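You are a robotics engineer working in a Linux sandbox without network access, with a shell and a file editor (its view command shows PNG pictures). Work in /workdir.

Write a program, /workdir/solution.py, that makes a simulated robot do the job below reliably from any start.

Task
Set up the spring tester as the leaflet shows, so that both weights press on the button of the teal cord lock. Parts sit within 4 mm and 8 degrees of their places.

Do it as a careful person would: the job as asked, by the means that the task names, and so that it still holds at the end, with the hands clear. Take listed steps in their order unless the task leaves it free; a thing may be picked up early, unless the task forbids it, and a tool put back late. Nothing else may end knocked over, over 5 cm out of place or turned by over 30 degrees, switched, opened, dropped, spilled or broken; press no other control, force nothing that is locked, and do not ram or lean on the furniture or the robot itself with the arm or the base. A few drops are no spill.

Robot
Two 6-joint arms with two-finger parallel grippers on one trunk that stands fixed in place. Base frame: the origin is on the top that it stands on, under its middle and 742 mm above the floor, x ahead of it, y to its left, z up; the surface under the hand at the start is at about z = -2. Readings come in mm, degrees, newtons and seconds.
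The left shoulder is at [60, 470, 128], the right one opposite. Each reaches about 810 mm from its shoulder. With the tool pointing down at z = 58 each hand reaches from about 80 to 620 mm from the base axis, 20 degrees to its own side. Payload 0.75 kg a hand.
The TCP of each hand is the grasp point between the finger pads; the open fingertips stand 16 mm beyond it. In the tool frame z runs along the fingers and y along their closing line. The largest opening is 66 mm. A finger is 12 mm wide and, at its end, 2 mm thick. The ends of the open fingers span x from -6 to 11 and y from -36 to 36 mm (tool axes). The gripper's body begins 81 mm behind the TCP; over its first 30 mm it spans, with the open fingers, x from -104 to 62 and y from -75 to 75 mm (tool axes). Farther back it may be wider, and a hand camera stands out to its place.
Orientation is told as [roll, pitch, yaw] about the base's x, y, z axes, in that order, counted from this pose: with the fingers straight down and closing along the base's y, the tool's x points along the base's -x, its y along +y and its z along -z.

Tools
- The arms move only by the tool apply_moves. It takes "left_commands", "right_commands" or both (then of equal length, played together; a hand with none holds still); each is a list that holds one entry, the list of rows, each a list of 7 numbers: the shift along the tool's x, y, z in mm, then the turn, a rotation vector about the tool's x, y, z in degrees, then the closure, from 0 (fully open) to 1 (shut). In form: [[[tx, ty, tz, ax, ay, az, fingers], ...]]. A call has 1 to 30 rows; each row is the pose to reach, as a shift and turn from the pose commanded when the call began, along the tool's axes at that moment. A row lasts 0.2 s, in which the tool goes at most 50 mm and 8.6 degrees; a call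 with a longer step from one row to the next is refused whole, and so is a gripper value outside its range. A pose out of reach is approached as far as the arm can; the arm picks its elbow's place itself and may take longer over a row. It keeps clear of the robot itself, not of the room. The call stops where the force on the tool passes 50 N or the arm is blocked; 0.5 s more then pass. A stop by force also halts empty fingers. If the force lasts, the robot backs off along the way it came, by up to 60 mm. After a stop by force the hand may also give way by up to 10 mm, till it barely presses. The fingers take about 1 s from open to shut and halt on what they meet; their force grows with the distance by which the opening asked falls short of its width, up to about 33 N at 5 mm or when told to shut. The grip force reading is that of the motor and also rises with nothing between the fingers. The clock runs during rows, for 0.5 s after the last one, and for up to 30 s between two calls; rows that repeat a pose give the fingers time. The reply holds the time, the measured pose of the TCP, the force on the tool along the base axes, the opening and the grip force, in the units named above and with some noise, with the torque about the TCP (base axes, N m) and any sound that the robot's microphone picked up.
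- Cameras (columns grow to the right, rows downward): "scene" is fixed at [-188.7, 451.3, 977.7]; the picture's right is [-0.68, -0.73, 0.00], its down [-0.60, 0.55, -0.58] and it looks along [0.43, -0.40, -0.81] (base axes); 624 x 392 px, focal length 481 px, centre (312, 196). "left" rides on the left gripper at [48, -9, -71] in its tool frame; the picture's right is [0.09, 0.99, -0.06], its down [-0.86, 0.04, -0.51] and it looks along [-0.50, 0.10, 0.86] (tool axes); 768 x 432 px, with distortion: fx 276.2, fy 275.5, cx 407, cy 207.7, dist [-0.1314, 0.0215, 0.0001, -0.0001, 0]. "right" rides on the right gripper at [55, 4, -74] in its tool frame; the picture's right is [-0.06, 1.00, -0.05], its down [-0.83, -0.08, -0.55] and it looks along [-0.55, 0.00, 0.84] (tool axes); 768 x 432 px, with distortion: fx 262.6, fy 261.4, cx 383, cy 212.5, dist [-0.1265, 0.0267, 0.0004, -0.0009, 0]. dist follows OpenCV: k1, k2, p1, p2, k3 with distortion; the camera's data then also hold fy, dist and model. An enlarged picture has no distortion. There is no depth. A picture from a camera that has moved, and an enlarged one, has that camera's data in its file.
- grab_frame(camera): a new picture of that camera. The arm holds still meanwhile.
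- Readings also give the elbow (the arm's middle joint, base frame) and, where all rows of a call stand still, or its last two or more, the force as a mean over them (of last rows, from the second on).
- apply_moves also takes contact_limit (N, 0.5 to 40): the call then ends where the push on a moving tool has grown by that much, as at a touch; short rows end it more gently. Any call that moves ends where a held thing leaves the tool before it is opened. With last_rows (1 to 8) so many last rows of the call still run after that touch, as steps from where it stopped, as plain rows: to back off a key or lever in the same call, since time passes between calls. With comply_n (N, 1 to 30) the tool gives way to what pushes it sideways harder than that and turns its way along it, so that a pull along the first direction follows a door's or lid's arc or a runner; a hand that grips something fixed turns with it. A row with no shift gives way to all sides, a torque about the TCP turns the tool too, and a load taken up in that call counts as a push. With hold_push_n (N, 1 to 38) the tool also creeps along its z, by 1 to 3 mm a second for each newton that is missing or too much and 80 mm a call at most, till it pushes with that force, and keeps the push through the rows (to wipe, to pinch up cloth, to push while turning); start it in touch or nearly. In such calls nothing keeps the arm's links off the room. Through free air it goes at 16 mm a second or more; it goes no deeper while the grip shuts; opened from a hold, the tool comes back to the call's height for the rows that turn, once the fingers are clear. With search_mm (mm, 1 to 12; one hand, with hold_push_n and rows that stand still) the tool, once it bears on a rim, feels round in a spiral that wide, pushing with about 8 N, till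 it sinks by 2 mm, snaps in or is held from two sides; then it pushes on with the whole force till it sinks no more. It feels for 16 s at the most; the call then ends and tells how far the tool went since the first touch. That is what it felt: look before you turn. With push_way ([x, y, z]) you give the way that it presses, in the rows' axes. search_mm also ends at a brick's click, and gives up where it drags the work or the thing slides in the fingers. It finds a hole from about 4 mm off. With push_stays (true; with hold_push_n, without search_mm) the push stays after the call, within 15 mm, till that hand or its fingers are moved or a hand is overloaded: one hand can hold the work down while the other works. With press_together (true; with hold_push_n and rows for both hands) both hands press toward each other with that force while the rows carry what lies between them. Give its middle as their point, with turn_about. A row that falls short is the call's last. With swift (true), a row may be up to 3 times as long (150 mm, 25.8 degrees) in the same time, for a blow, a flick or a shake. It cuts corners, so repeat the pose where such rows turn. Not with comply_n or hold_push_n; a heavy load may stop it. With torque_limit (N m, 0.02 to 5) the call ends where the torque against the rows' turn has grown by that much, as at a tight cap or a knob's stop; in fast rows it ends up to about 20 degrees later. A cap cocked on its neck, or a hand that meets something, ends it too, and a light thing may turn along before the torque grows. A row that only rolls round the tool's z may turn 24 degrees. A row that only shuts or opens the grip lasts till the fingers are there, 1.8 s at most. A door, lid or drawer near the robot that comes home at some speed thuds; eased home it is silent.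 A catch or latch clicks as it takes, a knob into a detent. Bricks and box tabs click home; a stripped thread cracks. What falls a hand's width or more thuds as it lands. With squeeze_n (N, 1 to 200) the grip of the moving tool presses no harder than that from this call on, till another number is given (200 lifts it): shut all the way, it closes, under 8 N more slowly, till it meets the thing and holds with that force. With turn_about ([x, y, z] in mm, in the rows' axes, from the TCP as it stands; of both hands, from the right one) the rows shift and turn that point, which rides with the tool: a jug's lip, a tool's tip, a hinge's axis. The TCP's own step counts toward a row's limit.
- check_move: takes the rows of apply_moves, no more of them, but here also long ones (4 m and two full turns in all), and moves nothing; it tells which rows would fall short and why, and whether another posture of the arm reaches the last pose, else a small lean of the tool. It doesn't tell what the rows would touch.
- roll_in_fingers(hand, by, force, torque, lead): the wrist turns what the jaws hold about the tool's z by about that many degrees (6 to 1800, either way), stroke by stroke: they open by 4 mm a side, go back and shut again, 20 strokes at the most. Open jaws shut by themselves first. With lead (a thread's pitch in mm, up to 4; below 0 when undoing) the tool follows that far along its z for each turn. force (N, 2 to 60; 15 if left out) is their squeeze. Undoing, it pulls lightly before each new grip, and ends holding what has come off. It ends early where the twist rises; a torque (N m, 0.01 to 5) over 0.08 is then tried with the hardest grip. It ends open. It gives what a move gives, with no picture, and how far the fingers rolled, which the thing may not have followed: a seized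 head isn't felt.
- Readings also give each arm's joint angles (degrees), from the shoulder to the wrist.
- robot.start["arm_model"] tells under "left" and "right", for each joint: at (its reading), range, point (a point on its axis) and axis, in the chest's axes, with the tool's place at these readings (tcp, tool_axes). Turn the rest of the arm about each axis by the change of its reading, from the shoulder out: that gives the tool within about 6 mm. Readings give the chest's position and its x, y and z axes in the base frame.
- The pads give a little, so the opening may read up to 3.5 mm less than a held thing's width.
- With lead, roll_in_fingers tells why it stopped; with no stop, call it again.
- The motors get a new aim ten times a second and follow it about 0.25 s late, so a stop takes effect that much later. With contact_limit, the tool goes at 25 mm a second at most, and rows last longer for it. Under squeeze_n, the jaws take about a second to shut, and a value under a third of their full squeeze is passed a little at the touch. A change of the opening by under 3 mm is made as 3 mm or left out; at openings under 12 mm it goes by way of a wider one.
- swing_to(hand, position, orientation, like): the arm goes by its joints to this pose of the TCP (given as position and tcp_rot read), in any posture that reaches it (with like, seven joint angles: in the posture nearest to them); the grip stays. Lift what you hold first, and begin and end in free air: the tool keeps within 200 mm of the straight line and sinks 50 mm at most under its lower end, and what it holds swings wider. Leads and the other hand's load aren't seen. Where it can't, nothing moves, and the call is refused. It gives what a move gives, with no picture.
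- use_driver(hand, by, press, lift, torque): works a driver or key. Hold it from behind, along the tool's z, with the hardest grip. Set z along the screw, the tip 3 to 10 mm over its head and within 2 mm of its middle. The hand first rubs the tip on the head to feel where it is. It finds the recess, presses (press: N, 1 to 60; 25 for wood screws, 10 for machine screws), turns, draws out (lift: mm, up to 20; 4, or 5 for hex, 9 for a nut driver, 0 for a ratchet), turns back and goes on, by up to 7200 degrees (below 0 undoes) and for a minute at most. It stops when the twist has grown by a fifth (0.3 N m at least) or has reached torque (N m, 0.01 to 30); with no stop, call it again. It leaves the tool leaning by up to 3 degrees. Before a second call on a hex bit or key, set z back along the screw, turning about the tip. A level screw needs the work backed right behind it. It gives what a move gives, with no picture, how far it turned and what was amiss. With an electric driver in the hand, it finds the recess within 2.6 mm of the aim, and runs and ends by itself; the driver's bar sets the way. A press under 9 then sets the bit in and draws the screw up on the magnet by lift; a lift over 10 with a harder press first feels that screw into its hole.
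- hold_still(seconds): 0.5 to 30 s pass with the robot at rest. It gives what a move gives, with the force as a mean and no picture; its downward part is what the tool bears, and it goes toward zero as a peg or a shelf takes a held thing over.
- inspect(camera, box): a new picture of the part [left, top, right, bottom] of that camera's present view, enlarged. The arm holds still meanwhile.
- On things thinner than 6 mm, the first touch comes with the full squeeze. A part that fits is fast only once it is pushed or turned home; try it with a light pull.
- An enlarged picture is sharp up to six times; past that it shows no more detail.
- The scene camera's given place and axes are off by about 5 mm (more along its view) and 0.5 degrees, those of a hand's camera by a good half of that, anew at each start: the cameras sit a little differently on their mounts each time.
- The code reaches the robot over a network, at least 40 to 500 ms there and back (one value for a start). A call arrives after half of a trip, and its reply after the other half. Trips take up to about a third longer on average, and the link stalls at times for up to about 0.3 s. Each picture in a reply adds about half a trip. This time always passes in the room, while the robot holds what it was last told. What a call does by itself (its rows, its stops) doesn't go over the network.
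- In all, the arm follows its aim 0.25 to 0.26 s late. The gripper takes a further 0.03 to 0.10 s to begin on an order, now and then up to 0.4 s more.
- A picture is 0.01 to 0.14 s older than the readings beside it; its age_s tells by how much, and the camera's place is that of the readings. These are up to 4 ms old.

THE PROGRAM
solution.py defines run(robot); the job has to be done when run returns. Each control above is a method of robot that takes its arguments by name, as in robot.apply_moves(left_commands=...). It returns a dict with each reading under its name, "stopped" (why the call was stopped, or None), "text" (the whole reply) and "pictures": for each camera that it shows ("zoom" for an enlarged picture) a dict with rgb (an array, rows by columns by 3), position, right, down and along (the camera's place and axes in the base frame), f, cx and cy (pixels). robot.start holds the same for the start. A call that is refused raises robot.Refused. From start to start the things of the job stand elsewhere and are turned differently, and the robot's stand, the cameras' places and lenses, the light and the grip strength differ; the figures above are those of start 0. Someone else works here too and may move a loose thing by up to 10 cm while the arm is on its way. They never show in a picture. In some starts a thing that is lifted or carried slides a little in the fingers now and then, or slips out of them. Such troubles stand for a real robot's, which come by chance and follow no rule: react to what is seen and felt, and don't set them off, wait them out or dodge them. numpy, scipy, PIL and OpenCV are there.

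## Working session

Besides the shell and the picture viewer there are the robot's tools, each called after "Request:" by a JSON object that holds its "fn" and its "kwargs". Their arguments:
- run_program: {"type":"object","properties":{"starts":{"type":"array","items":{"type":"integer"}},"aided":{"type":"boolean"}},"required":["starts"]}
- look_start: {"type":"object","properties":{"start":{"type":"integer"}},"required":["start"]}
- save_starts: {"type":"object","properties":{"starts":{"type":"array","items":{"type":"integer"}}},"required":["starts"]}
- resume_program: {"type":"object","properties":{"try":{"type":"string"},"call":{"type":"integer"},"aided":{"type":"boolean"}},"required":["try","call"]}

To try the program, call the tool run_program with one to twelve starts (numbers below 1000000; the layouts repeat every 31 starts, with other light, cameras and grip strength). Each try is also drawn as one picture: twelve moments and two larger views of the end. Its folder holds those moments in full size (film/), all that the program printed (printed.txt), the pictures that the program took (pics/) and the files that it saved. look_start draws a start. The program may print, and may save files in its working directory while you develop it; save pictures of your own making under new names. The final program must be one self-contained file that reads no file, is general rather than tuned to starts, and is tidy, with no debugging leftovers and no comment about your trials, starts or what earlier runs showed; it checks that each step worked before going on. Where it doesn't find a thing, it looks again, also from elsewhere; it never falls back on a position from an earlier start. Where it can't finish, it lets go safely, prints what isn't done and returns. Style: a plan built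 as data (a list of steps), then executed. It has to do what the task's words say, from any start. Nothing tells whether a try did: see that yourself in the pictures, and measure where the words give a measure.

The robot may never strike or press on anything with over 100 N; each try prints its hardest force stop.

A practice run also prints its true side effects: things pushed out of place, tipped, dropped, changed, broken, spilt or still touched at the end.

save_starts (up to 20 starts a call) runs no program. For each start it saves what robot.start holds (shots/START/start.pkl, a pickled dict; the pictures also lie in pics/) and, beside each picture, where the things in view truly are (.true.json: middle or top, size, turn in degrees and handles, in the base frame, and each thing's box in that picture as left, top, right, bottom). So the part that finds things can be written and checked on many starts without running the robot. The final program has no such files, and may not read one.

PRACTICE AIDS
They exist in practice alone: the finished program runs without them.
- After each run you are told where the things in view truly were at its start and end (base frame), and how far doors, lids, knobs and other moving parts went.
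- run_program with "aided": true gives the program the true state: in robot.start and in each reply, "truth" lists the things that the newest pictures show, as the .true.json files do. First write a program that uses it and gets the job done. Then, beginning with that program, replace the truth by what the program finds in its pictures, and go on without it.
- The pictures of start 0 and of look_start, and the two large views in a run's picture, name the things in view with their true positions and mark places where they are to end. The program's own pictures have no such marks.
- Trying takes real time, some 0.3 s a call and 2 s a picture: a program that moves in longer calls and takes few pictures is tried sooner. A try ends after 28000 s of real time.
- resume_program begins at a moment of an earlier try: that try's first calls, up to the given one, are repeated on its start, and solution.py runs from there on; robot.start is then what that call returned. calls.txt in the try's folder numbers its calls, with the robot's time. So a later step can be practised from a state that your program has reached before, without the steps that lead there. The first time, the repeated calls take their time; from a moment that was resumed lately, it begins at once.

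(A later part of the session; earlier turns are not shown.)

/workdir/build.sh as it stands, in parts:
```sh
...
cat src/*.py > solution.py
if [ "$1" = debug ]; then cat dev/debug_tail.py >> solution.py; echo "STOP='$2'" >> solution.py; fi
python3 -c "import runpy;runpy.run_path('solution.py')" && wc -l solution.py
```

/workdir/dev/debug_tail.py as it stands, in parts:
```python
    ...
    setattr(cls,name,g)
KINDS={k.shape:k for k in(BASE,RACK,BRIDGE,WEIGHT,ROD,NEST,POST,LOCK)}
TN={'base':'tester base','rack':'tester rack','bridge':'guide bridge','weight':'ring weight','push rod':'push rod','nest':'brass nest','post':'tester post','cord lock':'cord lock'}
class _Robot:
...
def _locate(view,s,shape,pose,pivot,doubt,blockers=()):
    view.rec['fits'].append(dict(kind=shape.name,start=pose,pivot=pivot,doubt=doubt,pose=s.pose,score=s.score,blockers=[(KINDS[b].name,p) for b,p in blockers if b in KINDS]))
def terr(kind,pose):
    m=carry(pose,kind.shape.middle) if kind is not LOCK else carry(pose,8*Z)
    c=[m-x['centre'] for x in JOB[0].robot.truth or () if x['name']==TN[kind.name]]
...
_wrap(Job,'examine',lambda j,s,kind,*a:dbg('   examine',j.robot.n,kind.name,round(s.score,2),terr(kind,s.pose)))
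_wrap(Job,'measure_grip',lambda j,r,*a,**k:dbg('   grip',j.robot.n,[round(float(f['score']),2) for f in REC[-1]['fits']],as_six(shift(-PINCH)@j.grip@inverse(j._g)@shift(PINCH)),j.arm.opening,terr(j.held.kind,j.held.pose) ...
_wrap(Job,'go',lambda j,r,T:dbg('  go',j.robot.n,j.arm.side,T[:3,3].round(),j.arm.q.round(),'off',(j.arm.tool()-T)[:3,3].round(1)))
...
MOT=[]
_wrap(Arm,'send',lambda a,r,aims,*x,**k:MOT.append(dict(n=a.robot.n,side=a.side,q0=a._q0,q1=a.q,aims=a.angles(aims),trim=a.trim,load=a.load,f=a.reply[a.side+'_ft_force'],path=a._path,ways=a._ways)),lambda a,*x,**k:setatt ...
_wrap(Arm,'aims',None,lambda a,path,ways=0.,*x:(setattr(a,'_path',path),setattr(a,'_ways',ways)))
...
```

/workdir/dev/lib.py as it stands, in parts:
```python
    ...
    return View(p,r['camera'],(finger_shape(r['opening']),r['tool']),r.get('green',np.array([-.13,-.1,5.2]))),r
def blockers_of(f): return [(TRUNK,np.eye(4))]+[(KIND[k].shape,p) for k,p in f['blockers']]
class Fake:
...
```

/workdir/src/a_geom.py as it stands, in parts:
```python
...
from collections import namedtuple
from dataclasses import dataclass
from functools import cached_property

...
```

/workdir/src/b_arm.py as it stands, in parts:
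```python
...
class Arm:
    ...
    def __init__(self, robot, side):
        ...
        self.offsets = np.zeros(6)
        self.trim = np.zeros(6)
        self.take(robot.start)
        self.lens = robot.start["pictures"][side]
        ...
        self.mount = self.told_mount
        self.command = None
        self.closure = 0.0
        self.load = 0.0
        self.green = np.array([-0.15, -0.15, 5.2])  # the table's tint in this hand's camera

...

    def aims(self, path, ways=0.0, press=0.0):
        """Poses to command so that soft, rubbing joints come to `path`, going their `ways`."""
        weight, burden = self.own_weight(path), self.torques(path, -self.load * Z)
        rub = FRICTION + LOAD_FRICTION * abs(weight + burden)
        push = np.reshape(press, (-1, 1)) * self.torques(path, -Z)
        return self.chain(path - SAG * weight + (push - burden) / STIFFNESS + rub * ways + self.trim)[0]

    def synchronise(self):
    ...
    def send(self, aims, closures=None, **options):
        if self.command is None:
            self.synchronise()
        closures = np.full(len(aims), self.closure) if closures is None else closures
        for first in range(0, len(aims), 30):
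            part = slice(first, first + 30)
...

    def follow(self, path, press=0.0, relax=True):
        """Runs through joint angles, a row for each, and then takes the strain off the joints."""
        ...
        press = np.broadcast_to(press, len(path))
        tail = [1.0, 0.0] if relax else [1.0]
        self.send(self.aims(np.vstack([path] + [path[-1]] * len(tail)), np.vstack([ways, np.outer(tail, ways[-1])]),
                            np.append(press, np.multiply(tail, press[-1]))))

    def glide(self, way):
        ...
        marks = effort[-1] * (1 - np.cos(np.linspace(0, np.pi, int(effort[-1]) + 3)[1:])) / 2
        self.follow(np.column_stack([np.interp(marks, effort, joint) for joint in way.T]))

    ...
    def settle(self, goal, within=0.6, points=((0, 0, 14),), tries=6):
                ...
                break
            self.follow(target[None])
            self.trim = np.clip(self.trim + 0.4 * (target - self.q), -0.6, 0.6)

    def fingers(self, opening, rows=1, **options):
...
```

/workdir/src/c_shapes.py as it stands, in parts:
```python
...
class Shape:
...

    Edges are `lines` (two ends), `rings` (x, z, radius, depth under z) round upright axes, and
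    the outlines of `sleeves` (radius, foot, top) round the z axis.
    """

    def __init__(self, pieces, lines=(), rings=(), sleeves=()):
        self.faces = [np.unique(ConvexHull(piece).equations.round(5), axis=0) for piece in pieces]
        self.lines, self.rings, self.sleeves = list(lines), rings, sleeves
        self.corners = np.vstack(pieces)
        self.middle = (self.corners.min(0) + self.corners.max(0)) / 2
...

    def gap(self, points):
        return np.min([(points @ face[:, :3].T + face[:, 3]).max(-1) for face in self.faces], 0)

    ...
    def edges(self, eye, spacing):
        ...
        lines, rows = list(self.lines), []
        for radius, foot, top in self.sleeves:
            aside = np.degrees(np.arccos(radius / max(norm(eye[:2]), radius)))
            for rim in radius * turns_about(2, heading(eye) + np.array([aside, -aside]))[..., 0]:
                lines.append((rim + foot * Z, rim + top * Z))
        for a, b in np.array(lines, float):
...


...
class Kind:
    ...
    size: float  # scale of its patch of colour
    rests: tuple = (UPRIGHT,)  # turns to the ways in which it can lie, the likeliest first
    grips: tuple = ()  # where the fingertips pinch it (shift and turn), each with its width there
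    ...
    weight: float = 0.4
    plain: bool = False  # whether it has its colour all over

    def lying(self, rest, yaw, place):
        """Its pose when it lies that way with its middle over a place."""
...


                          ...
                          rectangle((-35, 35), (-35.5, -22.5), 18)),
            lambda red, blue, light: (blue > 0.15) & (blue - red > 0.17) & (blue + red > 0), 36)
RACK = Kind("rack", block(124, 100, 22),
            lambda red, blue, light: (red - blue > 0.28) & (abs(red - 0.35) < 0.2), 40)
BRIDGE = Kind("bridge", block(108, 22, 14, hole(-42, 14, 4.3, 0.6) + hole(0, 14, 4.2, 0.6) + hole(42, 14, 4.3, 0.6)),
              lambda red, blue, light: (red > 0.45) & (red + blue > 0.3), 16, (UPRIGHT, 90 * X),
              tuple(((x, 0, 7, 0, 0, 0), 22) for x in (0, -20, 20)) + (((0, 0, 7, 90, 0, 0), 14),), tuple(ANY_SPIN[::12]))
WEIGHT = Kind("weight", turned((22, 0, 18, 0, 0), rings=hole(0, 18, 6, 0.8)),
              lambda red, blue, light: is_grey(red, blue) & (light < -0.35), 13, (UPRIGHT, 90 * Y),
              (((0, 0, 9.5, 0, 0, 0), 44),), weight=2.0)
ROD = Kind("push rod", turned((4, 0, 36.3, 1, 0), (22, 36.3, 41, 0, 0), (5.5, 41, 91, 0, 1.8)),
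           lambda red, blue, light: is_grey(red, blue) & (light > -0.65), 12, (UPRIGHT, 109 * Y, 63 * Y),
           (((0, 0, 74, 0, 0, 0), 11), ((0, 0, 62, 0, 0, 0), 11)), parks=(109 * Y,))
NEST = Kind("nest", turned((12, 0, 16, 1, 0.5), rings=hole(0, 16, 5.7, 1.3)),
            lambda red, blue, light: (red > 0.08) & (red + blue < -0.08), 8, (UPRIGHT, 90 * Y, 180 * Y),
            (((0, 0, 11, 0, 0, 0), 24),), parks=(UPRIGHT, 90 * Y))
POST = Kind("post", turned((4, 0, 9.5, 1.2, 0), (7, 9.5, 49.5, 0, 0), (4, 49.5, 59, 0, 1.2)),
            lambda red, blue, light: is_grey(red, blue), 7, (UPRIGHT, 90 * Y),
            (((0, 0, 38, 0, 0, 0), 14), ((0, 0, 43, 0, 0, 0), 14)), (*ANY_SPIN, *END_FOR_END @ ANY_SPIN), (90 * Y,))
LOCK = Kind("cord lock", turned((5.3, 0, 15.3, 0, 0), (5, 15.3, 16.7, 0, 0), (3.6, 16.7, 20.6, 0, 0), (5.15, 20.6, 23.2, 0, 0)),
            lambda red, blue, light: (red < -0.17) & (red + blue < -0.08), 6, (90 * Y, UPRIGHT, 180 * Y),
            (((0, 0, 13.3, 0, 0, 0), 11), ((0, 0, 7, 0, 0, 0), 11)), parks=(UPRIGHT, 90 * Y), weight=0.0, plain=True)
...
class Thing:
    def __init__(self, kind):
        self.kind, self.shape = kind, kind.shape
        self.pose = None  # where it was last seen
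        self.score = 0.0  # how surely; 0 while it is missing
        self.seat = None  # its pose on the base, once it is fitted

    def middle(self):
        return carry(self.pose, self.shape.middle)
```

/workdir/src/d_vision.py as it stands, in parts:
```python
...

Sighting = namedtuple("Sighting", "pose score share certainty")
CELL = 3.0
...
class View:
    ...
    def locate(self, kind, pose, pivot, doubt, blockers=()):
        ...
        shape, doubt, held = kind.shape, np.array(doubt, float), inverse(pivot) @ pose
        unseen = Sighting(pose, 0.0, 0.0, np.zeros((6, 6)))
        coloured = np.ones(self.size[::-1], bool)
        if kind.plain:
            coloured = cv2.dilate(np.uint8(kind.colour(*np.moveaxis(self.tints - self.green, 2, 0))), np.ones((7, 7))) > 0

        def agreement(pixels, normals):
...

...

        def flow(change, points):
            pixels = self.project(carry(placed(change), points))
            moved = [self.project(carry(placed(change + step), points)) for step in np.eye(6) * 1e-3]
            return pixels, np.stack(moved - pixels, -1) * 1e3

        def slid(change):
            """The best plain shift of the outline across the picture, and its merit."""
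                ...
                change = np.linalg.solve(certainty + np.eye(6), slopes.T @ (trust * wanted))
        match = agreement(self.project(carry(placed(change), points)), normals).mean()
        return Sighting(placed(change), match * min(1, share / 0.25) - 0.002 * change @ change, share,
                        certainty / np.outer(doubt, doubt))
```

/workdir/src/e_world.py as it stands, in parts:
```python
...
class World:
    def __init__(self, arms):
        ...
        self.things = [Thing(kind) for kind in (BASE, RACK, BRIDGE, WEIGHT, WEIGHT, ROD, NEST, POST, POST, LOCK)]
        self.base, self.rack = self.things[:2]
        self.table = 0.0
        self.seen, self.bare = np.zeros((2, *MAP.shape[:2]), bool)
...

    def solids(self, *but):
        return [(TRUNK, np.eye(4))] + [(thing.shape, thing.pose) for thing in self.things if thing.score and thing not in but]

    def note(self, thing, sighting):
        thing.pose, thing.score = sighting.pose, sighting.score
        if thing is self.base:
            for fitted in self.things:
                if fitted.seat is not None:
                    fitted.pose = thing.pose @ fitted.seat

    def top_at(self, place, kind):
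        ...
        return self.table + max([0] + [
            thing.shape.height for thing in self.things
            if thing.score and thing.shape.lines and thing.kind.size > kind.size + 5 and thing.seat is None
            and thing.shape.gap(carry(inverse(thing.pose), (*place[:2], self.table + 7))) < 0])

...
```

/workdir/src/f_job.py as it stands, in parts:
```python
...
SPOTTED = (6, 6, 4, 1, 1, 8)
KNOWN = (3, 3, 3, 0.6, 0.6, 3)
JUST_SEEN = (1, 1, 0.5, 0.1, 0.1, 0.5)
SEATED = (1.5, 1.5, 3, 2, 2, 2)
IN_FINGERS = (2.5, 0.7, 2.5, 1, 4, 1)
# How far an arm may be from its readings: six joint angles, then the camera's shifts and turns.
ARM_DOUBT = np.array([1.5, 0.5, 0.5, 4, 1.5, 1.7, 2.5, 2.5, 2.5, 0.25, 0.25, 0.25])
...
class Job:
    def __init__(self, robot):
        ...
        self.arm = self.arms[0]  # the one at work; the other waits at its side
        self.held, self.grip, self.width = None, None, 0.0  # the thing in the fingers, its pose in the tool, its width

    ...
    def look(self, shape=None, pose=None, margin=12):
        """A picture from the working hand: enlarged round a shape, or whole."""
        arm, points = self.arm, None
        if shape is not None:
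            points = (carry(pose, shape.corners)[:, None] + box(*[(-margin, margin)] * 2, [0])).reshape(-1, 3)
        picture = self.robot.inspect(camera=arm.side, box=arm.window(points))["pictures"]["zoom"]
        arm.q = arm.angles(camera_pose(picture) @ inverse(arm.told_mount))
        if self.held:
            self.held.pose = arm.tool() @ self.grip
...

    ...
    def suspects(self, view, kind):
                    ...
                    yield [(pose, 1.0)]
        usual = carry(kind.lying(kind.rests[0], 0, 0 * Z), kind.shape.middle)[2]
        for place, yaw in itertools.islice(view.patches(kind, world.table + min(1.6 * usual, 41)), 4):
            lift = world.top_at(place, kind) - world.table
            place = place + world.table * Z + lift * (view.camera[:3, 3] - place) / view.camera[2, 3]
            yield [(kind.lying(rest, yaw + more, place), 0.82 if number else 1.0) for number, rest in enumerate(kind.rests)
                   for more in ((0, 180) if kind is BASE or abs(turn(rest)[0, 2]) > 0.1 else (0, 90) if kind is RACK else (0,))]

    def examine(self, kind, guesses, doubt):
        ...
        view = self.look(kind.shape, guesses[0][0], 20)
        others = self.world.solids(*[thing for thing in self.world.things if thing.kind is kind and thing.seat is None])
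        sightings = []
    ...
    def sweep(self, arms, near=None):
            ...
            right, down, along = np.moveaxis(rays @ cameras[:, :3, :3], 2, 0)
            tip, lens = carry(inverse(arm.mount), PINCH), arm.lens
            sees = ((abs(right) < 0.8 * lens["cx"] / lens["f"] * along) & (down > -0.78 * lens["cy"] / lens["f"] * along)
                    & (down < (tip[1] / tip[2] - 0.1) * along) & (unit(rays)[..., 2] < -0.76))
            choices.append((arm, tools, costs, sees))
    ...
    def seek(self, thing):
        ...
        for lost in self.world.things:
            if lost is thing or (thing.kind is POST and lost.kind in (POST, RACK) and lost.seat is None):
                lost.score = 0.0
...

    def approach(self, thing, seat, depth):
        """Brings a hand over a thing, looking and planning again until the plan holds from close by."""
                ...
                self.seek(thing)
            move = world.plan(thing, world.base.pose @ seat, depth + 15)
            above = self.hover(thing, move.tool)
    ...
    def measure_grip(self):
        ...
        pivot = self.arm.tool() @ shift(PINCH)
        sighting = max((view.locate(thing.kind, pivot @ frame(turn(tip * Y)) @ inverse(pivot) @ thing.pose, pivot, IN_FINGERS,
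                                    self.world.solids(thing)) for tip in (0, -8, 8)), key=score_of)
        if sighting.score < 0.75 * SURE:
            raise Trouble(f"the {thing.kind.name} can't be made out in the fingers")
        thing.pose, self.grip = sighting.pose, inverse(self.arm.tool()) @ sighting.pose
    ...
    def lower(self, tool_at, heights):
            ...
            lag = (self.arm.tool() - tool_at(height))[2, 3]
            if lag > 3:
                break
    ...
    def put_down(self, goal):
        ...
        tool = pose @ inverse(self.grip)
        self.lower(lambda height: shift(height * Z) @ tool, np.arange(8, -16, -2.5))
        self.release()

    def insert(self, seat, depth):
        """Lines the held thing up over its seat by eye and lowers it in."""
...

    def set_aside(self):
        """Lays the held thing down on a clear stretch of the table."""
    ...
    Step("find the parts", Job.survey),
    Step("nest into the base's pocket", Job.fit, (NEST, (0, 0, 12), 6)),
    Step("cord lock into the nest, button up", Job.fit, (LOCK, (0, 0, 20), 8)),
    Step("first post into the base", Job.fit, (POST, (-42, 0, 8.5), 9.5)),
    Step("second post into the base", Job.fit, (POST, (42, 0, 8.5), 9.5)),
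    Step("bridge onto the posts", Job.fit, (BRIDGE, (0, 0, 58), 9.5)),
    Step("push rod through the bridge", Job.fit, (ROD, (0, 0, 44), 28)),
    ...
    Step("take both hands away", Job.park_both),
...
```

View /workdir/v/a.png

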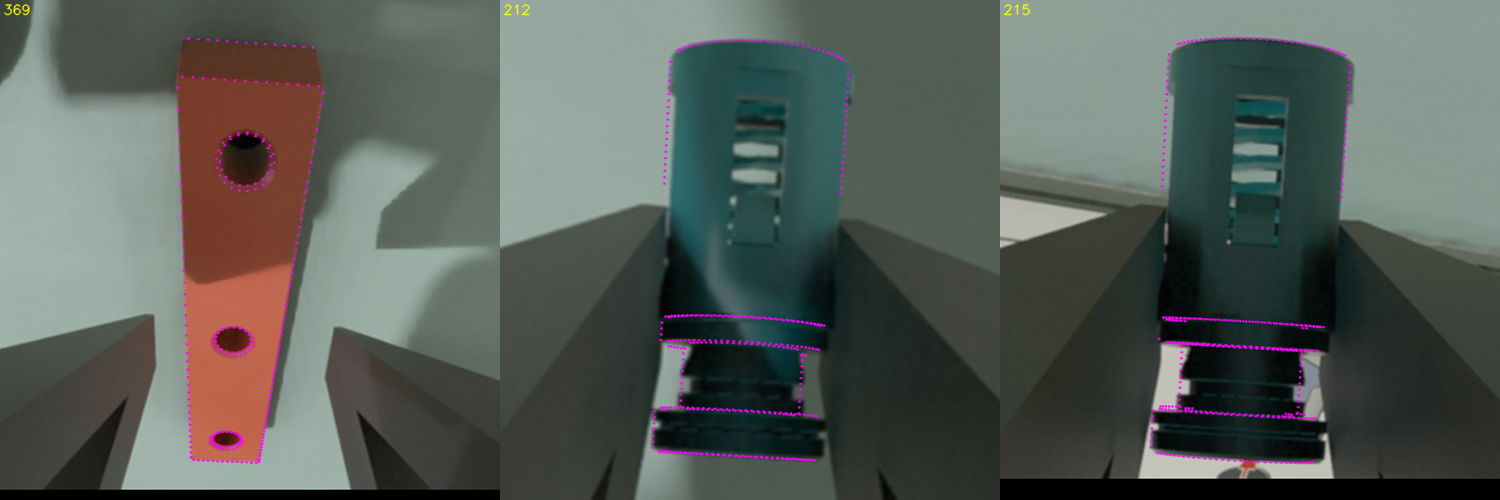

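```bash
cd /workdir && cat > /tmp/h.py <<'EOF'
exec(open('/workdir/dev/lib.py').read())
TN={'base':'tester base','rack':'tester rack','bridge':'guide bridge','weight':'ring weight','push rod':'push rod','nest':'brass nest','post':'tester post','cord lock':'cord lock'}
L=load(sys.argv[1])
for r in L['rec']:
    if r['n']<116 or not r['fits'] or r['side']!='left' or r['n']>460:continue
    f=max(r['fits'],key=lambda f:f['score']);k=KIND[f['kind']]
    if f['score']<.5 or len(r['fits'])==3:continue
    m=carry(f['pose'],k.shape.middle if k is not LOCK else 8*Z);c=[m-x['centre'] for x in r['truth'] if x['name']==TN[k.name]]
    M=[x for x in L['mot'] if x['n']<r['n'] and x['side']==r['side']][-1]
    print(r['n'],k.name[:4],min(c,key=norm).round(1),'f',M['f'],'w',M['ways'][-2][[1,2,4]].astype(int),'aim-q',(M['aims'][-1]-r['q'])[[1,2,4]].round(1),'dq',(r['q']-M['q1'])[[1,2,4]],'q2',r['q'][2].round())
EOF
python3 /tmp/h.py 013_start2 | sed 's/  */ /g'
```

```text
139 nest [2.1 5.6 4.9] f [0.9, -2.1, -1.0] w [ 1 1 -1] aim-q [-1.5 -0.4 0.2] dq [ 0.06 -0.15 0.13] q2 76.0
156 base [4.3 3.3 1.5] f [0.9, -2.9, -1.0] w [ 1 1 -1] aim-q [-1.8 -0.2 -0. ] dq [ 0.06 -0.11 0.06] q2 57.0
160 base [4.4 3.3 1.5] f [-1.3, 0.2, -0.4] w [ 1 1 -1] aim-q [-1.7 -0.2 -0.1] dq [ 0.04 -0.07 -0. ] q2 58.0
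178 base [3.9 3.1 1.3] f [1.3, -8.4, 0.2] w [ 0 -1 1] aim-q [-1.8 0. 0.2] dq [ 0.04 -0.06 0. ] q2 56.0
179 nest [4. 2.4 1.3] f [1.3, -8.4, 0.2] w [ 0 -1 1] aim-q [-1.8 0. 0.3] dq [ 0.04 -0.08 -0.06] q2 56.0
182 cord [4.8 4.2 3.2] f [-5.7, 8.8, -1.2] w [ 1 1 -1] aim-q [-2. -0.4 -0. ] dq [-0.09 0.12 -0.09] q2 28.0
204 cord [2. 2.4 2.6] f [4.1, -13.4, -1.6] w [ 1 1 -1] aim-q [-2.3 -0. 0.3] dq [ 0.06 0.01 -0.06] q2 39.0
224 cord [0.7 4.2 3.6] f [-3.6, 4.4, -1.5] w [ 1 1 -1] aim-q [-1.4 -0.6 0. ] dq [-0.02 0.02 -0.03] q2 71.0
226 cord [0.6 4.1 4. ] f [2.5, -4.8, -0.2] w [-1 1 -1] aim-q [-1.4 -0.5 0.5] dq [ 0.02 -0.07 -0.01] q2 73.0
240 base [3.3 3.8 1.3] f [-1.2, 5.6, -1.5] w [ 1 1 -1] aim-q [-1.7 -0.4 -0.1] dq [ 0.02 -0.04 0.07] q2 55.0
244 base [3.5 3.2 1.5] f [1.0, -3.5, 0.4] w [ 1 1 -1] aim-q [-1.7 -0.1 0. ] dq [ 0.05 -0.12 0.09] q2 57.0
263 base [2.9 3.5 1.3] f [0.7, -5.1, -0.9] w [ 0 -1 1] aim-q [-1.8 -0.3 0.2] dq [ 0.08 -0.16 0.09] q2 56.0
264 cord [3.9 2.2 0.8] f [0.7, -5.1, -0.9] w [ 0 -1 1] aim-q [-1.9 -0.3 0.2] dq [ 0.09 -0.17 0.12] q2 56.0
266 post [-2.1 3.3 4.4] f [-2.2, 3.7, -1.6] w [-1 1 -1] aim-q [-0.7 -0.8 0.2] dq [ 0.01 -0.04 -0.02] q2 117.0
267 rack [-1.3 2.7 3.1] f [-2.2, 3.7, -1.6] w [-1 1 -1] aim-q [-0.7 -0.8 0.4] dq [-0. -0.04 -0.15] q2 117.0
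281 base [3.9 3.4 1. ] f [-0.6, -0.7, -1.4] w [ 1 1 -1] aim-q [-1.4 -0.7 0.4] dq [ 0.05 -0.1 0.08] q2 66.0
285 base [3.9 3.3 0.9] f [-0.7, 0.5, -2.4] w [ 1 1 -1] aim-q [-1.9 -0.3 -0. ] dq [ 0.04 -0.07 0.07] q2 66.0
301 base [3.9 3.5 1.1] f [-0.9, 6.7, -1.6] w [ 1 1 -1] aim-q [-1.4 -0.7 0. ] dq [ 0.04 -0.08 0.04] q2 66.0
305 base [4. 3.4 1. ] f [0.1, -0.8, -0.5] w [ 1 1 -1] aim-q [-1.5 -0.7 0.3] dq [-0.01 -0. 0.02] q2 67.0
322 base [3.8 3.4 1. ] f [-0.2, 0.2, -0.6] w [ 0 -1 1] aim-q [-1.5 -0.7 0.3] dq [ 0. -0.05 0.05] q2 64.0
323 post [3.6 2.9 1.5] f [-0.2, 0.2, -0.6] w [ 0 -1 1] aim-q [-1.5 -0.7 0.3] dq [ 0. -0.05 0.05] q2 64.0
326 post [-2.1 1.9 3.8] f [0.2, -2.1, -0.2] w [-1 1 -1] aim-q [-0.7 -0.7 0.5] dq [-0.02 0.03 -0.07] q2 119.0
327 rack [-1.5 2.5 3. ] f [0.2, -2.1, -0.2] w [-1 1 -1] aim-q [-0.7 -0.7 0.5] dq [-0.02 0.03 -0.07] q2 119.0
342 base [3.7 1.4 1.6] f [0.2, 3.8, -1.4] w [ 1 1 -1] aim-q [-1.8 -0.4 -0. ] dq [-0.06 0.07 -0.3 ] q2 34.0
346 base [3.5 3. 1.5] f [0.7, -5.4, -0.9] w [ 1 1 -1] aim-q [-1.7 -0.8 0.4] dq [-0.02 0.04 -0.02] q2 36.0
365 base [3.2 3.1 1.6] f [-1.8, 9.0, -2.5] w [ 0 -1 1] aim-q [-1.9 -0.3 -0.1] dq [ 0.01 -0.04 0.04] q2 31.0
366 post [3.8 3.2 2. ] f [-1.8, 9.0, -2.5] w [ 0 -1 1] aim-q [-1.9 -0.3 -0.1] dq [ 0.01 -0.04 0.04] q2 31.0
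369 brid [ 4.2 4.4 -2.5] f [8.1, -12.6, -0.3] w [ 1 -1 -1] aim-q [-2.2 -0.7 0.5] dq [ 0.15 0.04 -0.13] q2 20.0
388 base [3.6 3.9 0.6] f [-0.2, -4.0, -1.9] w [ 1 1 -1] aim-q [-1.7 -0.4 0.1] dq [ 0. -0.04 0.02] q2 73.0
392 base [3.8 3.4 0.6] f [-0.1, 1.4, -2.3] w [ 1 1 -1] aim-q [-1.4 -0.4 0.1] dq [ 0.04 -0.07 -0.03] q2 75.0
411 base [3.5 3.7 0.6] f [0.4, -6.3, 0.7] w [ 0 -1 1] aim-q [-1.5 -0.4 0.4] dq [ 0.03 -0.12 0.12] q2 72.0
412 brid [3.7 3.1 0. ] f [0.4, -6.3, 0.7] w [ 0 -1 1] aim-q [-1.5 -0.4 0.4] dq [ 0.02 -0.11 0.11] q2 72.0
415 push [1.1 3.6 2.4] f [-0.3, -3.9, -0.5] w [-1 1 1] aim-q [-1.1 -0.6 0.3] dq [-0.01 -0.03 0.01] q2 90.0
430 base [2.7 3.6 0.8] f [-0.4, 5.2, -3.0] w [-1 1 -1] aim-q [-0.9 -1.9 0.8] dq [ 0.06 -0.12 0.07] q2 39.0
434 base [2.9 3.3 0.8] f [-0.7, 6.7, -3.6] w [-1 1 -1] aim-q [-1.6 -0.9 0.2] dq [ 0.11 -0.19 0.11] q2 42.0
455 base [3. 3.2 0.8] f [1.1, -6.1, 2.2] w [ 0 -1 1] aim-q [-1.5 -0.2 0.2] dq [ 0.03 -0.1 0.06] q2 39.0
456 push [3.1 2.9 1.5] f [1.1, -6.1, 2.2] w [ 0 -1 1] aim-q [-1.5 -0.2 0.2] dq [ 0.03 -0.1 0.05] q2 39.0
459 weig [3.7 4.6 2.7] f [2.3, -1.7, 0.4] w [ 1 1 -1] aim-q [-1.8 -0.5 0.2] dq [-0.03 0.04 -0.04] q2 44.0
```

```bash
cd /workdir && cat > /tmp/h2.py <<'EOF'
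exec(open('/workdir/dev/lib.py').read())
L=load('013_start2');j=job_of(L);a=j.arms[0]
v,r=view_of(L,369);print({k:x for k,x in r['pic'].items()})
for x in r['truth']:
    print(x['name'],x['centre'],x.get('size'))
    if x['name']=='ring weight':
        P=shift((4,4,0))@true_pose(x);s=v.locate(WEIGHT,P,level(WEIGHT.shape,P),(3,3,5,.6,.6,1));print(s.score,carry(s.pose,WEIGHT.shape.middle)-x['centre'])
for m in L['mot']:
    if m['n']==368:print(m['aims'][-8:],m['q1'])
    if 368<=m['n']<=386:print(m['n'],a.tool(m['q1'])[:3,3],m['q1'],m['f'])
print([ (x['name'],x['centre']) for x in L['by'][386]['truth']])
for side in j.arms:
  R=[]
  for r in L['rec']:
    M=[x for x in L['mot'] if x['n']<r['n'] and x['side']==r['side']][-1]
    if r['side']==side.side:R.append(as_six(inverse(side.chain(M['q1'])[0])@side.chain(r['q'])[0]))
  print(np.mean(R,0),np.std(R,0),np.abs(R).max(0))
EOF
python3 /tmp/h2.py | sed 's/  */ /g'; sed -n 366,372p runs/013_start2/calls.txt | cut -c1-200
```

```text
{'position': array([394.9, -24.6, 85.1]), 'right': array([ 0.97, -0.23, 0.06]), 'down': array([-0.17, -0.53, 0.83]), 'along': array([-0.16, -0.82, -0.55]), 'f': 422.6, 'cx': 387.6, 'cy': 403.7, 'age_s': 0.13}
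tester base [170.0, -63.0, 6.0] [130.0, 80.0, 18.0]
brass nest [169.0, -62.0, 17.0] [24.0, 24.0, 16.0]
cord lock [169.0, -62.0, 25.0] [11.0, 11.0, 16.0]
tester post [198.0, -94.0, 35.0] [14.0, 14.0, 59.0]
tester post [141.0, -32.0, 35.0] [14.0, 14.0, 59.0]
guide bridge [377.0, -110.0, 4.0] [108.0, 22.0, 14.0]
push rod [175.0, 75.0, 42.0] [44.0, 44.0, 91.0]
ring weight [331.0, -36.0, 6.0] [44.0, 44.0, 18.0]
0.7344787284539215 [ 3.23 4.46 -2.58]
ring weight [212.0, -189.0, 6.0] [44.0, 44.0, 18.0]
0.0 [4. 4. 0.]
teal lock button [169.0, -62.0, 36.0] None
leaflet [607.0, 55.0, 129.0] [420.0, 193.0, 265.0]
large lock barrel [283.0, -335.0, 22.0] [14.0, 16.0, 27.0]
large lock barrel [263.0, -367.0, 22.0] [14.0, 16.0, 27.0]
barrel rack [263.0, -367.0, 6.0] [112.0, 50.0, 18.0]
large lock barrel [242.0, -399.0, 22.0] [14.0, 16.0, 27.0]
leaflet [520.0, -528.0, 129.0] [420.0, 193.0, 265.0]
[[-55.88 -28.62 21. -13.76 79.06 52.43]
 [-56.13 -25.79 20.36 -13.88 76.93 53.02]
 [-55.88 -23.48 19.83 -13.99 75.2 53.5 ]
 [-56.13 -21.76 19.45 -14.06 73.91 53.86]
 [-56.13 -20.7 19.21 -14.11 73.12 54.08]
 [-56.13 -20.34 19.13 -14.13 72.85 54.15]
 [-56.13 -20.34 19.13 -14.13 72.85 54.15]
 [-56.13 -21.22 19.58 -14.01 73. 53.85]] [-56.14 -19.21 20.2 -13.86 72.62 53.62]
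368 [385.67 -84.64 46.12] [-56.14 -19.21 20.2 -13.86 72.62 53.62] [8.1, -12.6, -0.3]
370 [386. -84.06 42.77] [-55.85 -19.98 22.55 -14.85 70.8 54.6 ] [9.7, -15.6, 0.0]
371 [385.38 -83.16 42.58] [-55.84 -19.92 22.39 -14.83 71.25 54.32] [11.6, -18.6, 0.4]
372 [385.15 -81.96 45.26] [-55.8 -20.77 23.57 -14.86 70.78 54.35] [9.2, -14.9, 0.7]
373 [385.15 -83.52 47.96] [-55.81 -20.74 23.1 -15.1 70.86 54.46] [3.9, -7.8, 0.2]
374 [386.85 -83. 47.52] [-55.78 -20.75 23.17 -14.7 70.64 54.21] [7.2, -11.0, 1.2]
375 [385.76 -83.43 44.99] [-55.78 -19.97 22.09 -14.98 71.47 54.51] [3.4, -4.7, 0.1]
376 [386.94 -83.54 18.22] [-55.68 -19.09 25.52 -15.47 67.22 55.64] [7.8, -10.7, 4.6]
377 [386.65 -83.45 18.39] [-55.71 -19.48 26.27 -15.5 66.67 55.8 ] [3.0, -5.5, 0.4]
378 [386.65 -83.26 18.3 ] [-55.67 -19.58 26.51 -15.62 66.52 55.72] [-2.8, 4.5, 1.0]
379 [386.73 -83.44 18.23] [-55.67 -19.06 25.45 -15.53 67.34 55.66] [-3.8, 6.0, 2.2]
380 [387.22 -82.81 19.97] [-55.72 -19.5 25.95 -15.12 67.08 55.58] [-8.1, 11.3, 0.2]
381 [387.85 -83.25 17.99] [-55.6 -19.42 26.27 -15.53 66.51 55.64] [6.7, -7.9, 4.6]
382 [387.43 -82.74 18. ] [-55.63 -19.24 25.84 -15.38 67.08 55.79] [6.9, -7.3, 6.1]
383 [385.54 -83.06 17.9 ] [-55.78 -19.47 26.31 -15.42 66.89 55.73] [-7.0, 10.7, 2.3]
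384 [386.15 -83.47 17.9 ] [-55.74 -19.49 26.4 -15.53 66.61 55.72] [9.8, -12.7, 5.4]
385 [385.45 -83.17 35.51] [-55.81 -19.6 23.12 -15. 70.36 54.47] [12.1, -17.8, -1.3]
[('tester base', [170.0, -63.0, 6.0]), ('brass nest', [169.0, -62.0, 17.0]), ('cord lock', [169.0, -62.0, 25.0]), ('tester post', [198.0, -94.0, 35.0]), ('tester post', [141.0, -32.0, 35.0]), ('guide bridge', [377.0, -110.0, 21.0]), ('push rod', [175.0, 75.0, 42.0]), ('ring weight', [331.0, -36.0, 6.0]), ('ring weight', [212.0, -189.0, 6.0]), ('teal lock button', [169.0, -62.0, 36.0]), ('leaflet', [607.0, 55.0, 129.0]), ('large lock barrel', [283.0, -335.0, 22.0]), ('large lock barrel', [263.0, -367.0, 22.0]), ('barrel rack', [263.0, -367.0, 6.0]), ('large lock barrel', [242.0, -399.0, 22.0]), ('leaflet', [520.0, -528.0, 129.0])]
[-0.18 0.02 -0.03 0.02 -0.01 0.03] [0.26 0.21 0.23 0.05 0.08 0.04] [1.84 0.67 1.7 0.23 0.57 0.14]
[-0.13 -0.11 0.08 -0.01 -0.01 -0.06] [0.16 0.14 0.14 0.04 0.04 0.03] [0.6 0.37 0.38 0.08 0.08 0.11]
366 632.0 s inspect
367 633.3 s apply_moves
368 637.6 s apply_moves
369 637.6 s inspect
370 639.1 s apply_moves
371 640.3 s apply_moves
372 641.5 s apply_moves
```

```bash
cd /workdir && cat > /tmp/e.py <<'EOF'
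exec(open('/workdir/tools/ed.py').read())
ed('src/a_geom.py','import dataclass\n','import dataclass, replace\n')
ed('src/b_arm.py',
'''        self.trim = np.zeros(6)
''','''        self.factors = np.tile([0.0, 1.1, 1.0, 0.85], (6, 1))  # for each joint, of the terms of its lag
        self.doubts = np.tile(np.diag([0.1, 0.3, 0.2, 0.3]) ** 2, (6, 1, 1))
''',
'''        self.command = None
        self.closure = 0.0
''','''        self.command = None
        self.resting = False
        self.closure = 0.0
''',
'''    def aims(self, path, ways=0.0, press=0.0):
        """Poses to command so that soft, rubbing joints come to `path`, going their `ways`."""
        weight, burden = self.own_weight(path), self.torques(path, -self.load * Z)
        rub = FRICTION + LOAD_FRICTION * abs(weight + burden)
        push = np.reshape(press, (-1, 1)) * self.torques(path, -Z)
        return self.chain(path - SAG * weight + (push - burden) / STIFFNESS + rub * ways + self.trim)[0]
''','''    def lags(self, q, ways):
        """The terms by which each joint trails its aim: a constant, friction, its own weight and the load."""
        weight, burden = self.own_weight(q), self.torques(q, -self.load * Z)
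        rub = FRICTION + LOAD_FRICTION * abs(weight + burden)
        return np.stack([np.ones_like(rub), rub * ways, -SAG * weight, -burden / STIFFNESS], -1)

    def learn(self, target, ways):
        """Refines the lags' factors, with a Kalman filter, from where a move through free air has ended."""
        terms = self.lags(target, ways) * abs(ways)[:, None]
        self.doubts[:, 0, 0] += 0.025 ** 2
        spread = (self.doubts @ terms[..., None])[..., 0]
        gain = spread / ((spread * terms).sum(1, keepdims=True) + 0.15 ** 2)
        self.factors += gain * np.clip(target - self.q, -0.3, 0.3)[:, None]
        self.doubts -= gain[..., None] * spread[:, None]

    def aims(self, path, ways=0.0, press=0.0):
        """Poses to command so that soft, rubbing joints come to `path`, going their `ways`."""
        push = np.reshape(press, (-1, 1)) * self.torques(path, -Z) / STIFFNESS
        return self.chain(path + (self.lags(path, ways) * self.factors).sum(-1) + push)[0]
''',
'''            self.synchronise()
        closures =''','''            self.synchronise()
        self.resting = False
        closures =''',
'''    def follow(self, path, press=0.0, relax=True):''','''    def come_to_rest(self):
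        for _ in range(6):
            if not self.resting:
                before = self.tool()
                self.take(self.robot.hold_still(seconds=0.5))
                self.resting = norm((self.tool() - before)[:3, 3]) < 0.7

    def follow(self, path, press=0.0, free=False):''',
'''        tail = [1.0, 0.0] if relax else [1.0]
        self.send(self.aims(np.vstack([path] + [path[-1]] * len(tail)), np.vstack([ways, np.outer(tail, ways[-1])]),
                            np.append(press, np.multiply(tail, press[-1]))))
''','''        self.send(self.aims(np.vstack([path, path[-1], path[-1]]), np.vstack([ways, ways[-1], 0 * ways[-1]]),
                            np.append(press, [press[-1], 0])))
        if free:
            self.learn(path[-1], ways[-1])
''',
'''for joint in way.T]))''','''for joint in way.T]), free=True)''',
'''            self.follow(target[None])
            self.trim = np.clip(self.trim + 0.4 * (target - self.q), -0.6, 0.6)
''','''            self.follow(target[None], free=True)
''')
ed('src/c_shapes.py',
'''    Edges are `lines` (two ends), `rings` (x, z, radius, depth under z) round upright axes, and
    the outlines of `sleeves` (radius, foot, top) round the z axis.
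''','''    Edges are `lines` (two ends), and, round upright axes, `rings` (x, z, radius, depth under z)
    and the outlines of `sleeves` (x, radius, foot, top).
''',
'''        self.lines, self.rings, self.sleeves = list(lines), rings, sleeves
''','''        self.pieces, self.lines, self.rings, self.sleeves = pieces, list(lines), list(rings), list(sleeves)
''',
'''    def gap(self, points):''','''    def joined(self, other, x, z):
        place = x * X + z * Z
        return Shape(self.pieces + [piece + place for piece in other.pieces],
                     self.lines + [line + place for line in other.lines],
                     self.rings + [np.add(ring, (x, z, 0, 0)) for ring in other.rings],
                     self.sleeves + [np.add(sleeve, (x, 0, z, z)) for sleeve in other.sleeves])

    def gap(self, points):''',
'''        for radius, foot, top in self.sleeves:
            aside = np.degrees(np.arccos(radius / max(norm(eye[:2]), radius)))
            for rim in radius * turns_about(2, heading(eye) + np.array([aside, -aside]))[..., 0]:
''','''        for x, radius, foot, top in self.sleeves:
            aside = np.degrees(np.arccos(radius / max(norm((eye - x * X)[:2]), radius)))
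            for rim in x * X + radius * turns_about(2, heading(eye - x * X) + np.array([aside, -aside]))[..., 0]:
''',
'''    rests: tuple = (UPRIGHT,)  #''','''    deck: float  # height of that patch
    rests: tuple = (UPRIGHT,)  #''',
'''    plain: bool = False  # whether it has its colour all over
''','''    plain: bool = False  # whether it has its colour all over
    headings: tuple = (0,)  # how it may be turned against its patch
''',
'(blue + red > 0), 36)','(blue + red > 0), 36, 18, headings=(0, 180))',
'< 0.2), 40)','< 0.2), 40, 22, headings=(0, 90))',
'> 0.3), 16, ','> 0.3), 16, 14, ','-0.35), 13, ','-0.35), 13, 18, ','-0.65), 12, ','-0.65), 12, 41, ','-0.08), 8, ','-0.08), 8, 16, ',
'is_grey(red, blue), 7, ','is_grey(red, blue), 7, 14, ','-0.08), 6, ','-0.08), 6, 11, ',
'''        self.kind, self.shape = kind, kind.shape
''','''        self.kind = kind
''',
'''        self.seat = None  # its pose on the base, once it is fitted

''','''        self.seat = None  # its pose on the base, once it is fitted

    @property
    def shape(self):
        return self.kind.shape

''')
ed('src/d_vision.py',
'"pose score share certainty"','"pose score support share certainty"',
'Sighting(pose, 0.0, 0.0, np','Sighting(pose, 0.0, 0.0, 0.0, np',
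'''            coloured = cv2.dilate(np.uint8(kind.colour(*np.moveaxis(self.tints - self.green, 2, 0))), np.ones((7, 7))) > 0
''','''            red, blue, light = np.moveaxis(self.tints - self.green, 2, 0)
            coloured = cv2.dilate(np.uint8(kind.colour(red, blue, light) | (light < -1.6)), np.ones((7, 7))) > 0
''',
'''        match = agreement(self.project(carry(placed(change), points)), normals).mean()
        return Sighting(placed(change), match * min(1, share / 0.25) - 0.002 * change @ change, share,
                        certainty / np.outer(doubt, doubt))
''','''        pixels = self.project(carry(placed(change), points))
        match, apart = agreement(pixels, normals), np.unique(pixels // 4, axis=0, return_index=True)[1]
        return Sighting(placed(change), match.mean() * min(1, share / 0.25) - 0.002 * change @ change,
                        (match[apart] - 0.1).sum(), share, certainty / np.outer(doubt, doubt))
''')
ed('src/e_world.py',
'''        self.base, self.rack = self.things[:2]
''','''        self.base, self.rack, self.rod = (self.loose(kind)[0] for kind in (BASE, RACK, ROD))
''',
'''    def solids(self, *but):''','''    def loose(self, kind):
        return [thing for thing in self.things if thing.kind is kind and thing.seat is None]

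    def solids(self, *but):''',
'''        if thing is self.base:
            for fitted in self.things:
                if fitted.seat is not None:
                    fitted.pose = thing.pose @ fitted.seat
''','''        if thing is self.base and self.rod.seat is not None:
            self.rod.pose = thing.pose @ self.rod.seat
        elif thing.seat is not None:
            thing.seat = inverse(self.base.pose) @ thing.pose

    def attach(self, thing, holder, x, z):
        """From now on a fitted part counts as a piece of its holder; the rod, which sways, stays apart."""
        if thing is self.rod:
            thing.seat = inverse(holder.pose) @ thing.pose
        else:
            holder.kind = replace(holder.kind, shape=holder.shape.joined(thing.shape, x, z))
            self.things.remove(thing)
''',
'''            thing.shape.height for thing in self.things
            if thing.score and thing.shape.lines and thing.kind.size > kind.size + 5 and thing.seat is None
''','''            thing.kind.deck for thing in self.things if thing.score and thing.shape.lines and thing.kind.size > kind.size + 5
''')
s=open('/workdir/src/f_job.py').read()
a=s.index('    def insert(');b=s.index('    def set_aside(')
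s=s[:a]+'''    def insert(self, holder, seat, depth):
        """Lines the held thing up by eye over its seat on a holder, and lowers it in."""
        arm, thing, base = self.arm, self.held, self.world.base
        for _ in range(3):
            pose, cost = self.tool_for(holder.pose @ seat, depth + 15)
            if not np.isfinite(cost):
                self.set_aside()
                raise Trouble(f"the {thing.kind.name} can't reach its seat as it is held")
            tool, before = pose @ inverse(self.grip), holder.pose
            aside = -25 * unit(tool[:3, 0] * (1, 1, 0)) * (holder is not base)  # or a weight hides the rod
            self.go(shift((depth + 15) * Z + aside) @ tool)
            if not self.sight(holder, KNOWN if holder is base else SWAYING):
                self.seek(base)
            elif norm((holder.pose - before)[:3, 3]) < 10:
                break
        else:
            raise Trouble(f"the {holder.kind.name} is not where it is seen from afar")
        seat = inverse(before) @ pose

        def tool_at(height):
            return holder.pose @ shift(height * Z) @ seat @ inverse(self.grip)

        self.measure_grip()
        arm.line(tool_at(depth + 15), step=8, free=True)
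        arm.line(tool_at(depth + 5), step=4, free=True)
        if holder is base:
            self.sight(base, JUST_SEEN)
        self.measure_grip()
        arm.settle(tool_at(depth + 2.5), 0.6, carry(self.grip, box((-42, 42) if thing.kind is BRIDGE else [0], [0], [0])), 8)
        if self.lower(tool_at, [*np.arange(depth, max(depth - 7, 0.5), -2), *np.arange(depth - 11, 3, -7), 0]) > 4:
            arm.line(tool_at(depth + 6), step=4)
            raise Trouble(f"the {thing.kind.name} caught on the rim")
        if thing.kind not in (ROD, WEIGHT):  # those rest on the button by their own weight
            self.press_home(tool_at(0))
        self.release()
        self.rise(max(tool_at(depth + 10)[2, 3] - arm.tool()[2, 3], 1))
        self.sight(holder, JUST_SEEN if holder is base else SWAYING)
        thing.pose = holder.pose @ seat

    def is_seated(self, thing, goal):
        error = inverse(goal) @ thing.pose
        off = carry(error, thing.shape.middle) - thing.shape.middle
        return norm(off[:2]) < 3 and abs(off[2]) < 3.5 and min(
            angle_between(error[:3, 2], spin[:3, 2]) for spin in thing.kind.spins) < 6

    def fit(self, kind, x, z, depth):
        """Fetches a part, lowers it by `depth` to its place on the base or the rod, and sees that it sits there."""
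        world, seat = self.world, shift((x, 0, z))
        holder = world.rod if kind is WEIGHT else world.base
        if self.part not in world.loose(kind):
            self.part = max(world.loose(kind), key=score_of)
        thing = self.part
        for _ in range(6):
            if self.held is None:
                move = self.approach(thing, holder, seat, depth)
                if self.is_seated(thing, holder.pose @ seat):
                    break
                self.take(thing, move)
                if move.goal is not None:
                    self.put_down(move.goal)
                    continue
            self.insert(holder, seat, depth)
            if self.sight(thing, SEATED) and self.is_seated(thing, holder.pose @ seat):
                break
        else:
            raise Trouble(f"the {kind.name} is not seen in its seat")
        world.attach(thing, holder, x, z)

'''+s[b:]
open('/workdir/src/f_job.py','w').write(s)
ed('src/f_job.py',
'''KNOWN = (3, 3, 3, 0.6, 0.6, 3)
''','''KNOWN = (3, 3, 4, 0.6, 0.6, 3)
SWAYING = (3, 3, 3, 2, 2, 1)
''',
'''IN_FINGERS = (2.5, 0.7, 2.5, 1, 4, 1)
''','''HELD_FAST = (1, 0.7, 1, 0.5, 1, 0.5)
SLIPPED = (2.5, 0.7, 2.5, 1, 4, 1)
''',
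'''        self.held, self.grip, self.width = None''','''        self.part = None  # the thing that is being fitted
        self.held, self.grip, self.width = None''',
'''        arm, points = self.arm, None
''','''        arm, points = self.arm, None
        arm.come_to_rest()
''',
'''        arm.q = arm.angles(camera_pose(picture) @ inverse(arm.told_mount))
''','',
'''        usual = carry(kind.lying(kind.rests[0], 0, 0 * Z), kind.shape.middle)[2]
        for place, yaw in itertools.islice(view.patches(kind, world.table + min(1.6 * usual, 41)), 4):
''','''        for place, yaw in itertools.islice(view.patches(kind, world.table + kind.deck - 3), 4):
''',
'''((0, 180) if kind is BASE or abs(turn(rest)[0, 2]) > 0.1 else (0, 90) if kind is RACK else (0,))''','''((0, 180) if abs(turn(rest)[0, 2]) > 0.1 else kind.headings)''',
'''*[thing for thing in self.world.things if thing.kind is kind and thing.seat is None])''','''*self.world.loose(kind))''',
'''            tip, lens = carry(inverse(arm.mount), PINCH), arm.lens
''','''            tips = carry(inverse(arm.mount), carry(self.grip, self.held.shape.corners) if self.held else [PINCH])
            lens = arm.lens
''',
'(tip[1] / tip[2] - 0.1)','(min(tips[:, 1] / tips[:, 2]) - 0.1)',
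' and lost.kind in (POST, RACK) and lost.seat is None)',' and lost.kind in (POST, RACK))',
'def approach(self, thing, seat, depth)','def approach(self, thing, holder, seat, depth)',
'world.plan(thing, world.base.pose @ seat','world.plan(thing, holder.pose @ seat',
'''        sighting = max((view.locate(thing.kind, pivot @ frame(turn(tip * Y)) @ inverse(pivot) @ thing.pose, pivot, IN_FINGERS,
                                    self.world.solids(thing)) for tip in (0, -8, 8)), key=score_of)
        if sighting.score < 0.75 * SURE:
''','''
        def slipped(x, z, tip, doubt=SLIPPED):
            pose = pivot @ nudge(np.array([x, 0, z, 0, tip, 0])) @ inverse(pivot) @ thing.pose
            return view.locate(thing.kind, pose, pivot, doubt, self.world.solids(thing))

        sighting = slipped(0, 0, 0, HELD_FAST)
        for slips in (box([0], [0], (0, -8, 8)), box((-7, 0, 7), (-7, 0, 7), range(-45, 46, 15))):
            sighting = max([sighting, *itertools.starmap(slipped, slips)], key=lambda sighting: sighting.support)
            if sighting.score > SURE:
                break
        if sighting.score < 0.75 * SURE:
''',
'if lag > 3:','if lag > 4.5:',
'np.arange(8, -16, -2.5)','np.arange(8, -20, -2.5)',
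'(NEST, (0, 0, 12), 6)','(NEST, 0, 12, 6)','(LOCK, (0, 0, 20), 8)','(LOCK, 0, 20, 8)','(-42, 0, 8.5)','-42, 8.5','(42, 0, 8.5)','42, 8.5',
'(0, 0, 58)','0, 58','(0, 0, 44), 28','0, 43.5, 28.5','(0, 0, 83), 52','0, 41, 50','(0, 0, 100), 35','0, 59, 32')
ed('dev/debug_tail.py',
"KINDS={k.shape:k for k in(BASE,RACK,BRIDGE,WEIGHT,ROD,NEST,POST,LOCK)}\n","def _sh(s): return s.__dict__.setdefault('_t',(s.pieces,s.lines,s.rings,s.sleeves))\n",
"score=s.score,blockers=[(KINDS[b].name,p) for b,p in blockers if b in KINDS]","score=s.score,support=s.support,shape=_sh(shape.shape),blockers=[(_sh(b),p) for b,p in blockers]",
"m=carry(pose,kind.shape.middle) if kind is not LOCK else carry(pose,8*Z)","m=carry(pose,{'cord lock':8*Z,'base':9*Z}.get(kind.name,kind.shape.middle))",
"[round(float(f['score']),2) for f in REC[-1]['fits']]","len(REC[-1]['fits']),round(max(REC[-1]['fits'],key=lambda f:f['support'])['score'],2)",
"trim=a.trim,","")
ed('dev/lib.py',"def blockers_of(f): return [(TRUNK,np.eye(4))]+[(KIND[k].shape,p) for k,p in f['blockers']]",
"def blockers_of(f): return [(KIND[k].shape if isinstance(k,str) else Shape(*k),p) for k,p in f['blockers']]\ndef kind_of(f): return replace(KIND[f['kind']],shape=Shape(*f['shape'])) if 'shape' in f else KIND[f['kind']]")
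s=open('/workdir/tools/fits.py').read().replace("KIND[f['kind']]","kind_of(f)");open('/workdir/tools/fits.py','w').write(s)
s=open('/workdir/dev/refit.py').read().replace("KIND[f['kind']]","kind_of(f)");open('/workdir/dev/refit.py','w').write(s)
EOF
python3 /tmp/e.py && ./build.sh debug && cat > /tmp/g.py <<'EOF'
exec(open('/workdir/dev/lib.py').read())
for run,ns in(('012_start2',(191,195,199)),('013_start2',(212,215,238))):
  L=load(run);g=None
  for n in ns:
    v,r=view_of(L,n);f=r['fits'][0];P=f['pivot'];S=f['start']
    if run[2]=='2' and g is not None:S=P@g
    out=[v.locate(LOCK,P@frame(turn(t*Y))@inverse(P)@S,P,D,blockers_of(f)) for t,D in((0,HELD_FAST),(0,SLIPPED),(-8,SLIPPED),(8,SLIPPED))]
    if g is None:g=inverse(P)@out[0].pose
    for s in out:print(n,round(s.score,2),round(s.support),as_six(inverse(P)@s.pose@inverse(S)@P))
EOF
python3 /tmp/g.py
```

```text
1389 solution.pyTraceback (most recent call last):
  File "/tmp/g.py", line 7, in <module>
    out=[v.locate(LOCK,P@frame(turn(t*Y))@inverse(P)@S,P,D,blockers_of(f)) for t,D in((0,HELD_FAST),(0,SLIPPED),(-8,SLIPPED),(8,SLIPPED))]
         ~~~~~~~~^^^^^^^^^^^^^^^^^^^^^^^^^^^^^^^^^^^^^^^^^^^^^^^^^^^^^^^^^
  File "/workdir/src/d_vision.py", line 147, in locate
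    change = max((slid(np.eye(6)[loosest] * amount) for amount in turns), key=lambda option: option[0])[1]
             ~~~^^^^^^^^^^^^^^^^^^^^^^^^^^^^^^^^^^^^^^^^^^^^^^^^^^^^^^^^^^^^^^^^^^^^^^^^^^^^^^^^^^^^^^^
  File "/workdir/src/d_vision.py", line 147, in <genexpr>
    change = max((slid(np.eye(6)[loosest] * amount) for amount in turns), key=lambda option: option[0])[1]
                  ~~~~^^^^^^^^^^^^^^^^^^^^^^^^^^^^^
  File "/workdir/src/d_vision.py", line 132, in slid
    points, normals, _ = self.outline(shape, placed(change), blockers)
                         ~~~~~~~~~~~~^^^^^^^^^^^^^^^^^^^^^^^^^^^^^^^^^
  File "/workdir/src/d_vision.py", line 88, in outline
    points, ways, probes = shape.edges(eye, max(2.5 * norm(eye - shape.middle) / self.focal, shape.radius / 35))
                           ~~~~~~~~~~~^^^^^^^^^^^^^^^^^^^^^^^^^^^^^^^^^^^^^^^^^^^^^^^^^^^^^^^^^^^^^^^^^^^^^^^^^^
  File "/workdir/src/c_shapes.py", line 41, in edges
    for x, radius, foot, top in self.sleeves:
        ^^^^^^^^^^^^^^^^^^^^
ValueError: not enough values to unpack (expected 4, got 3)
```

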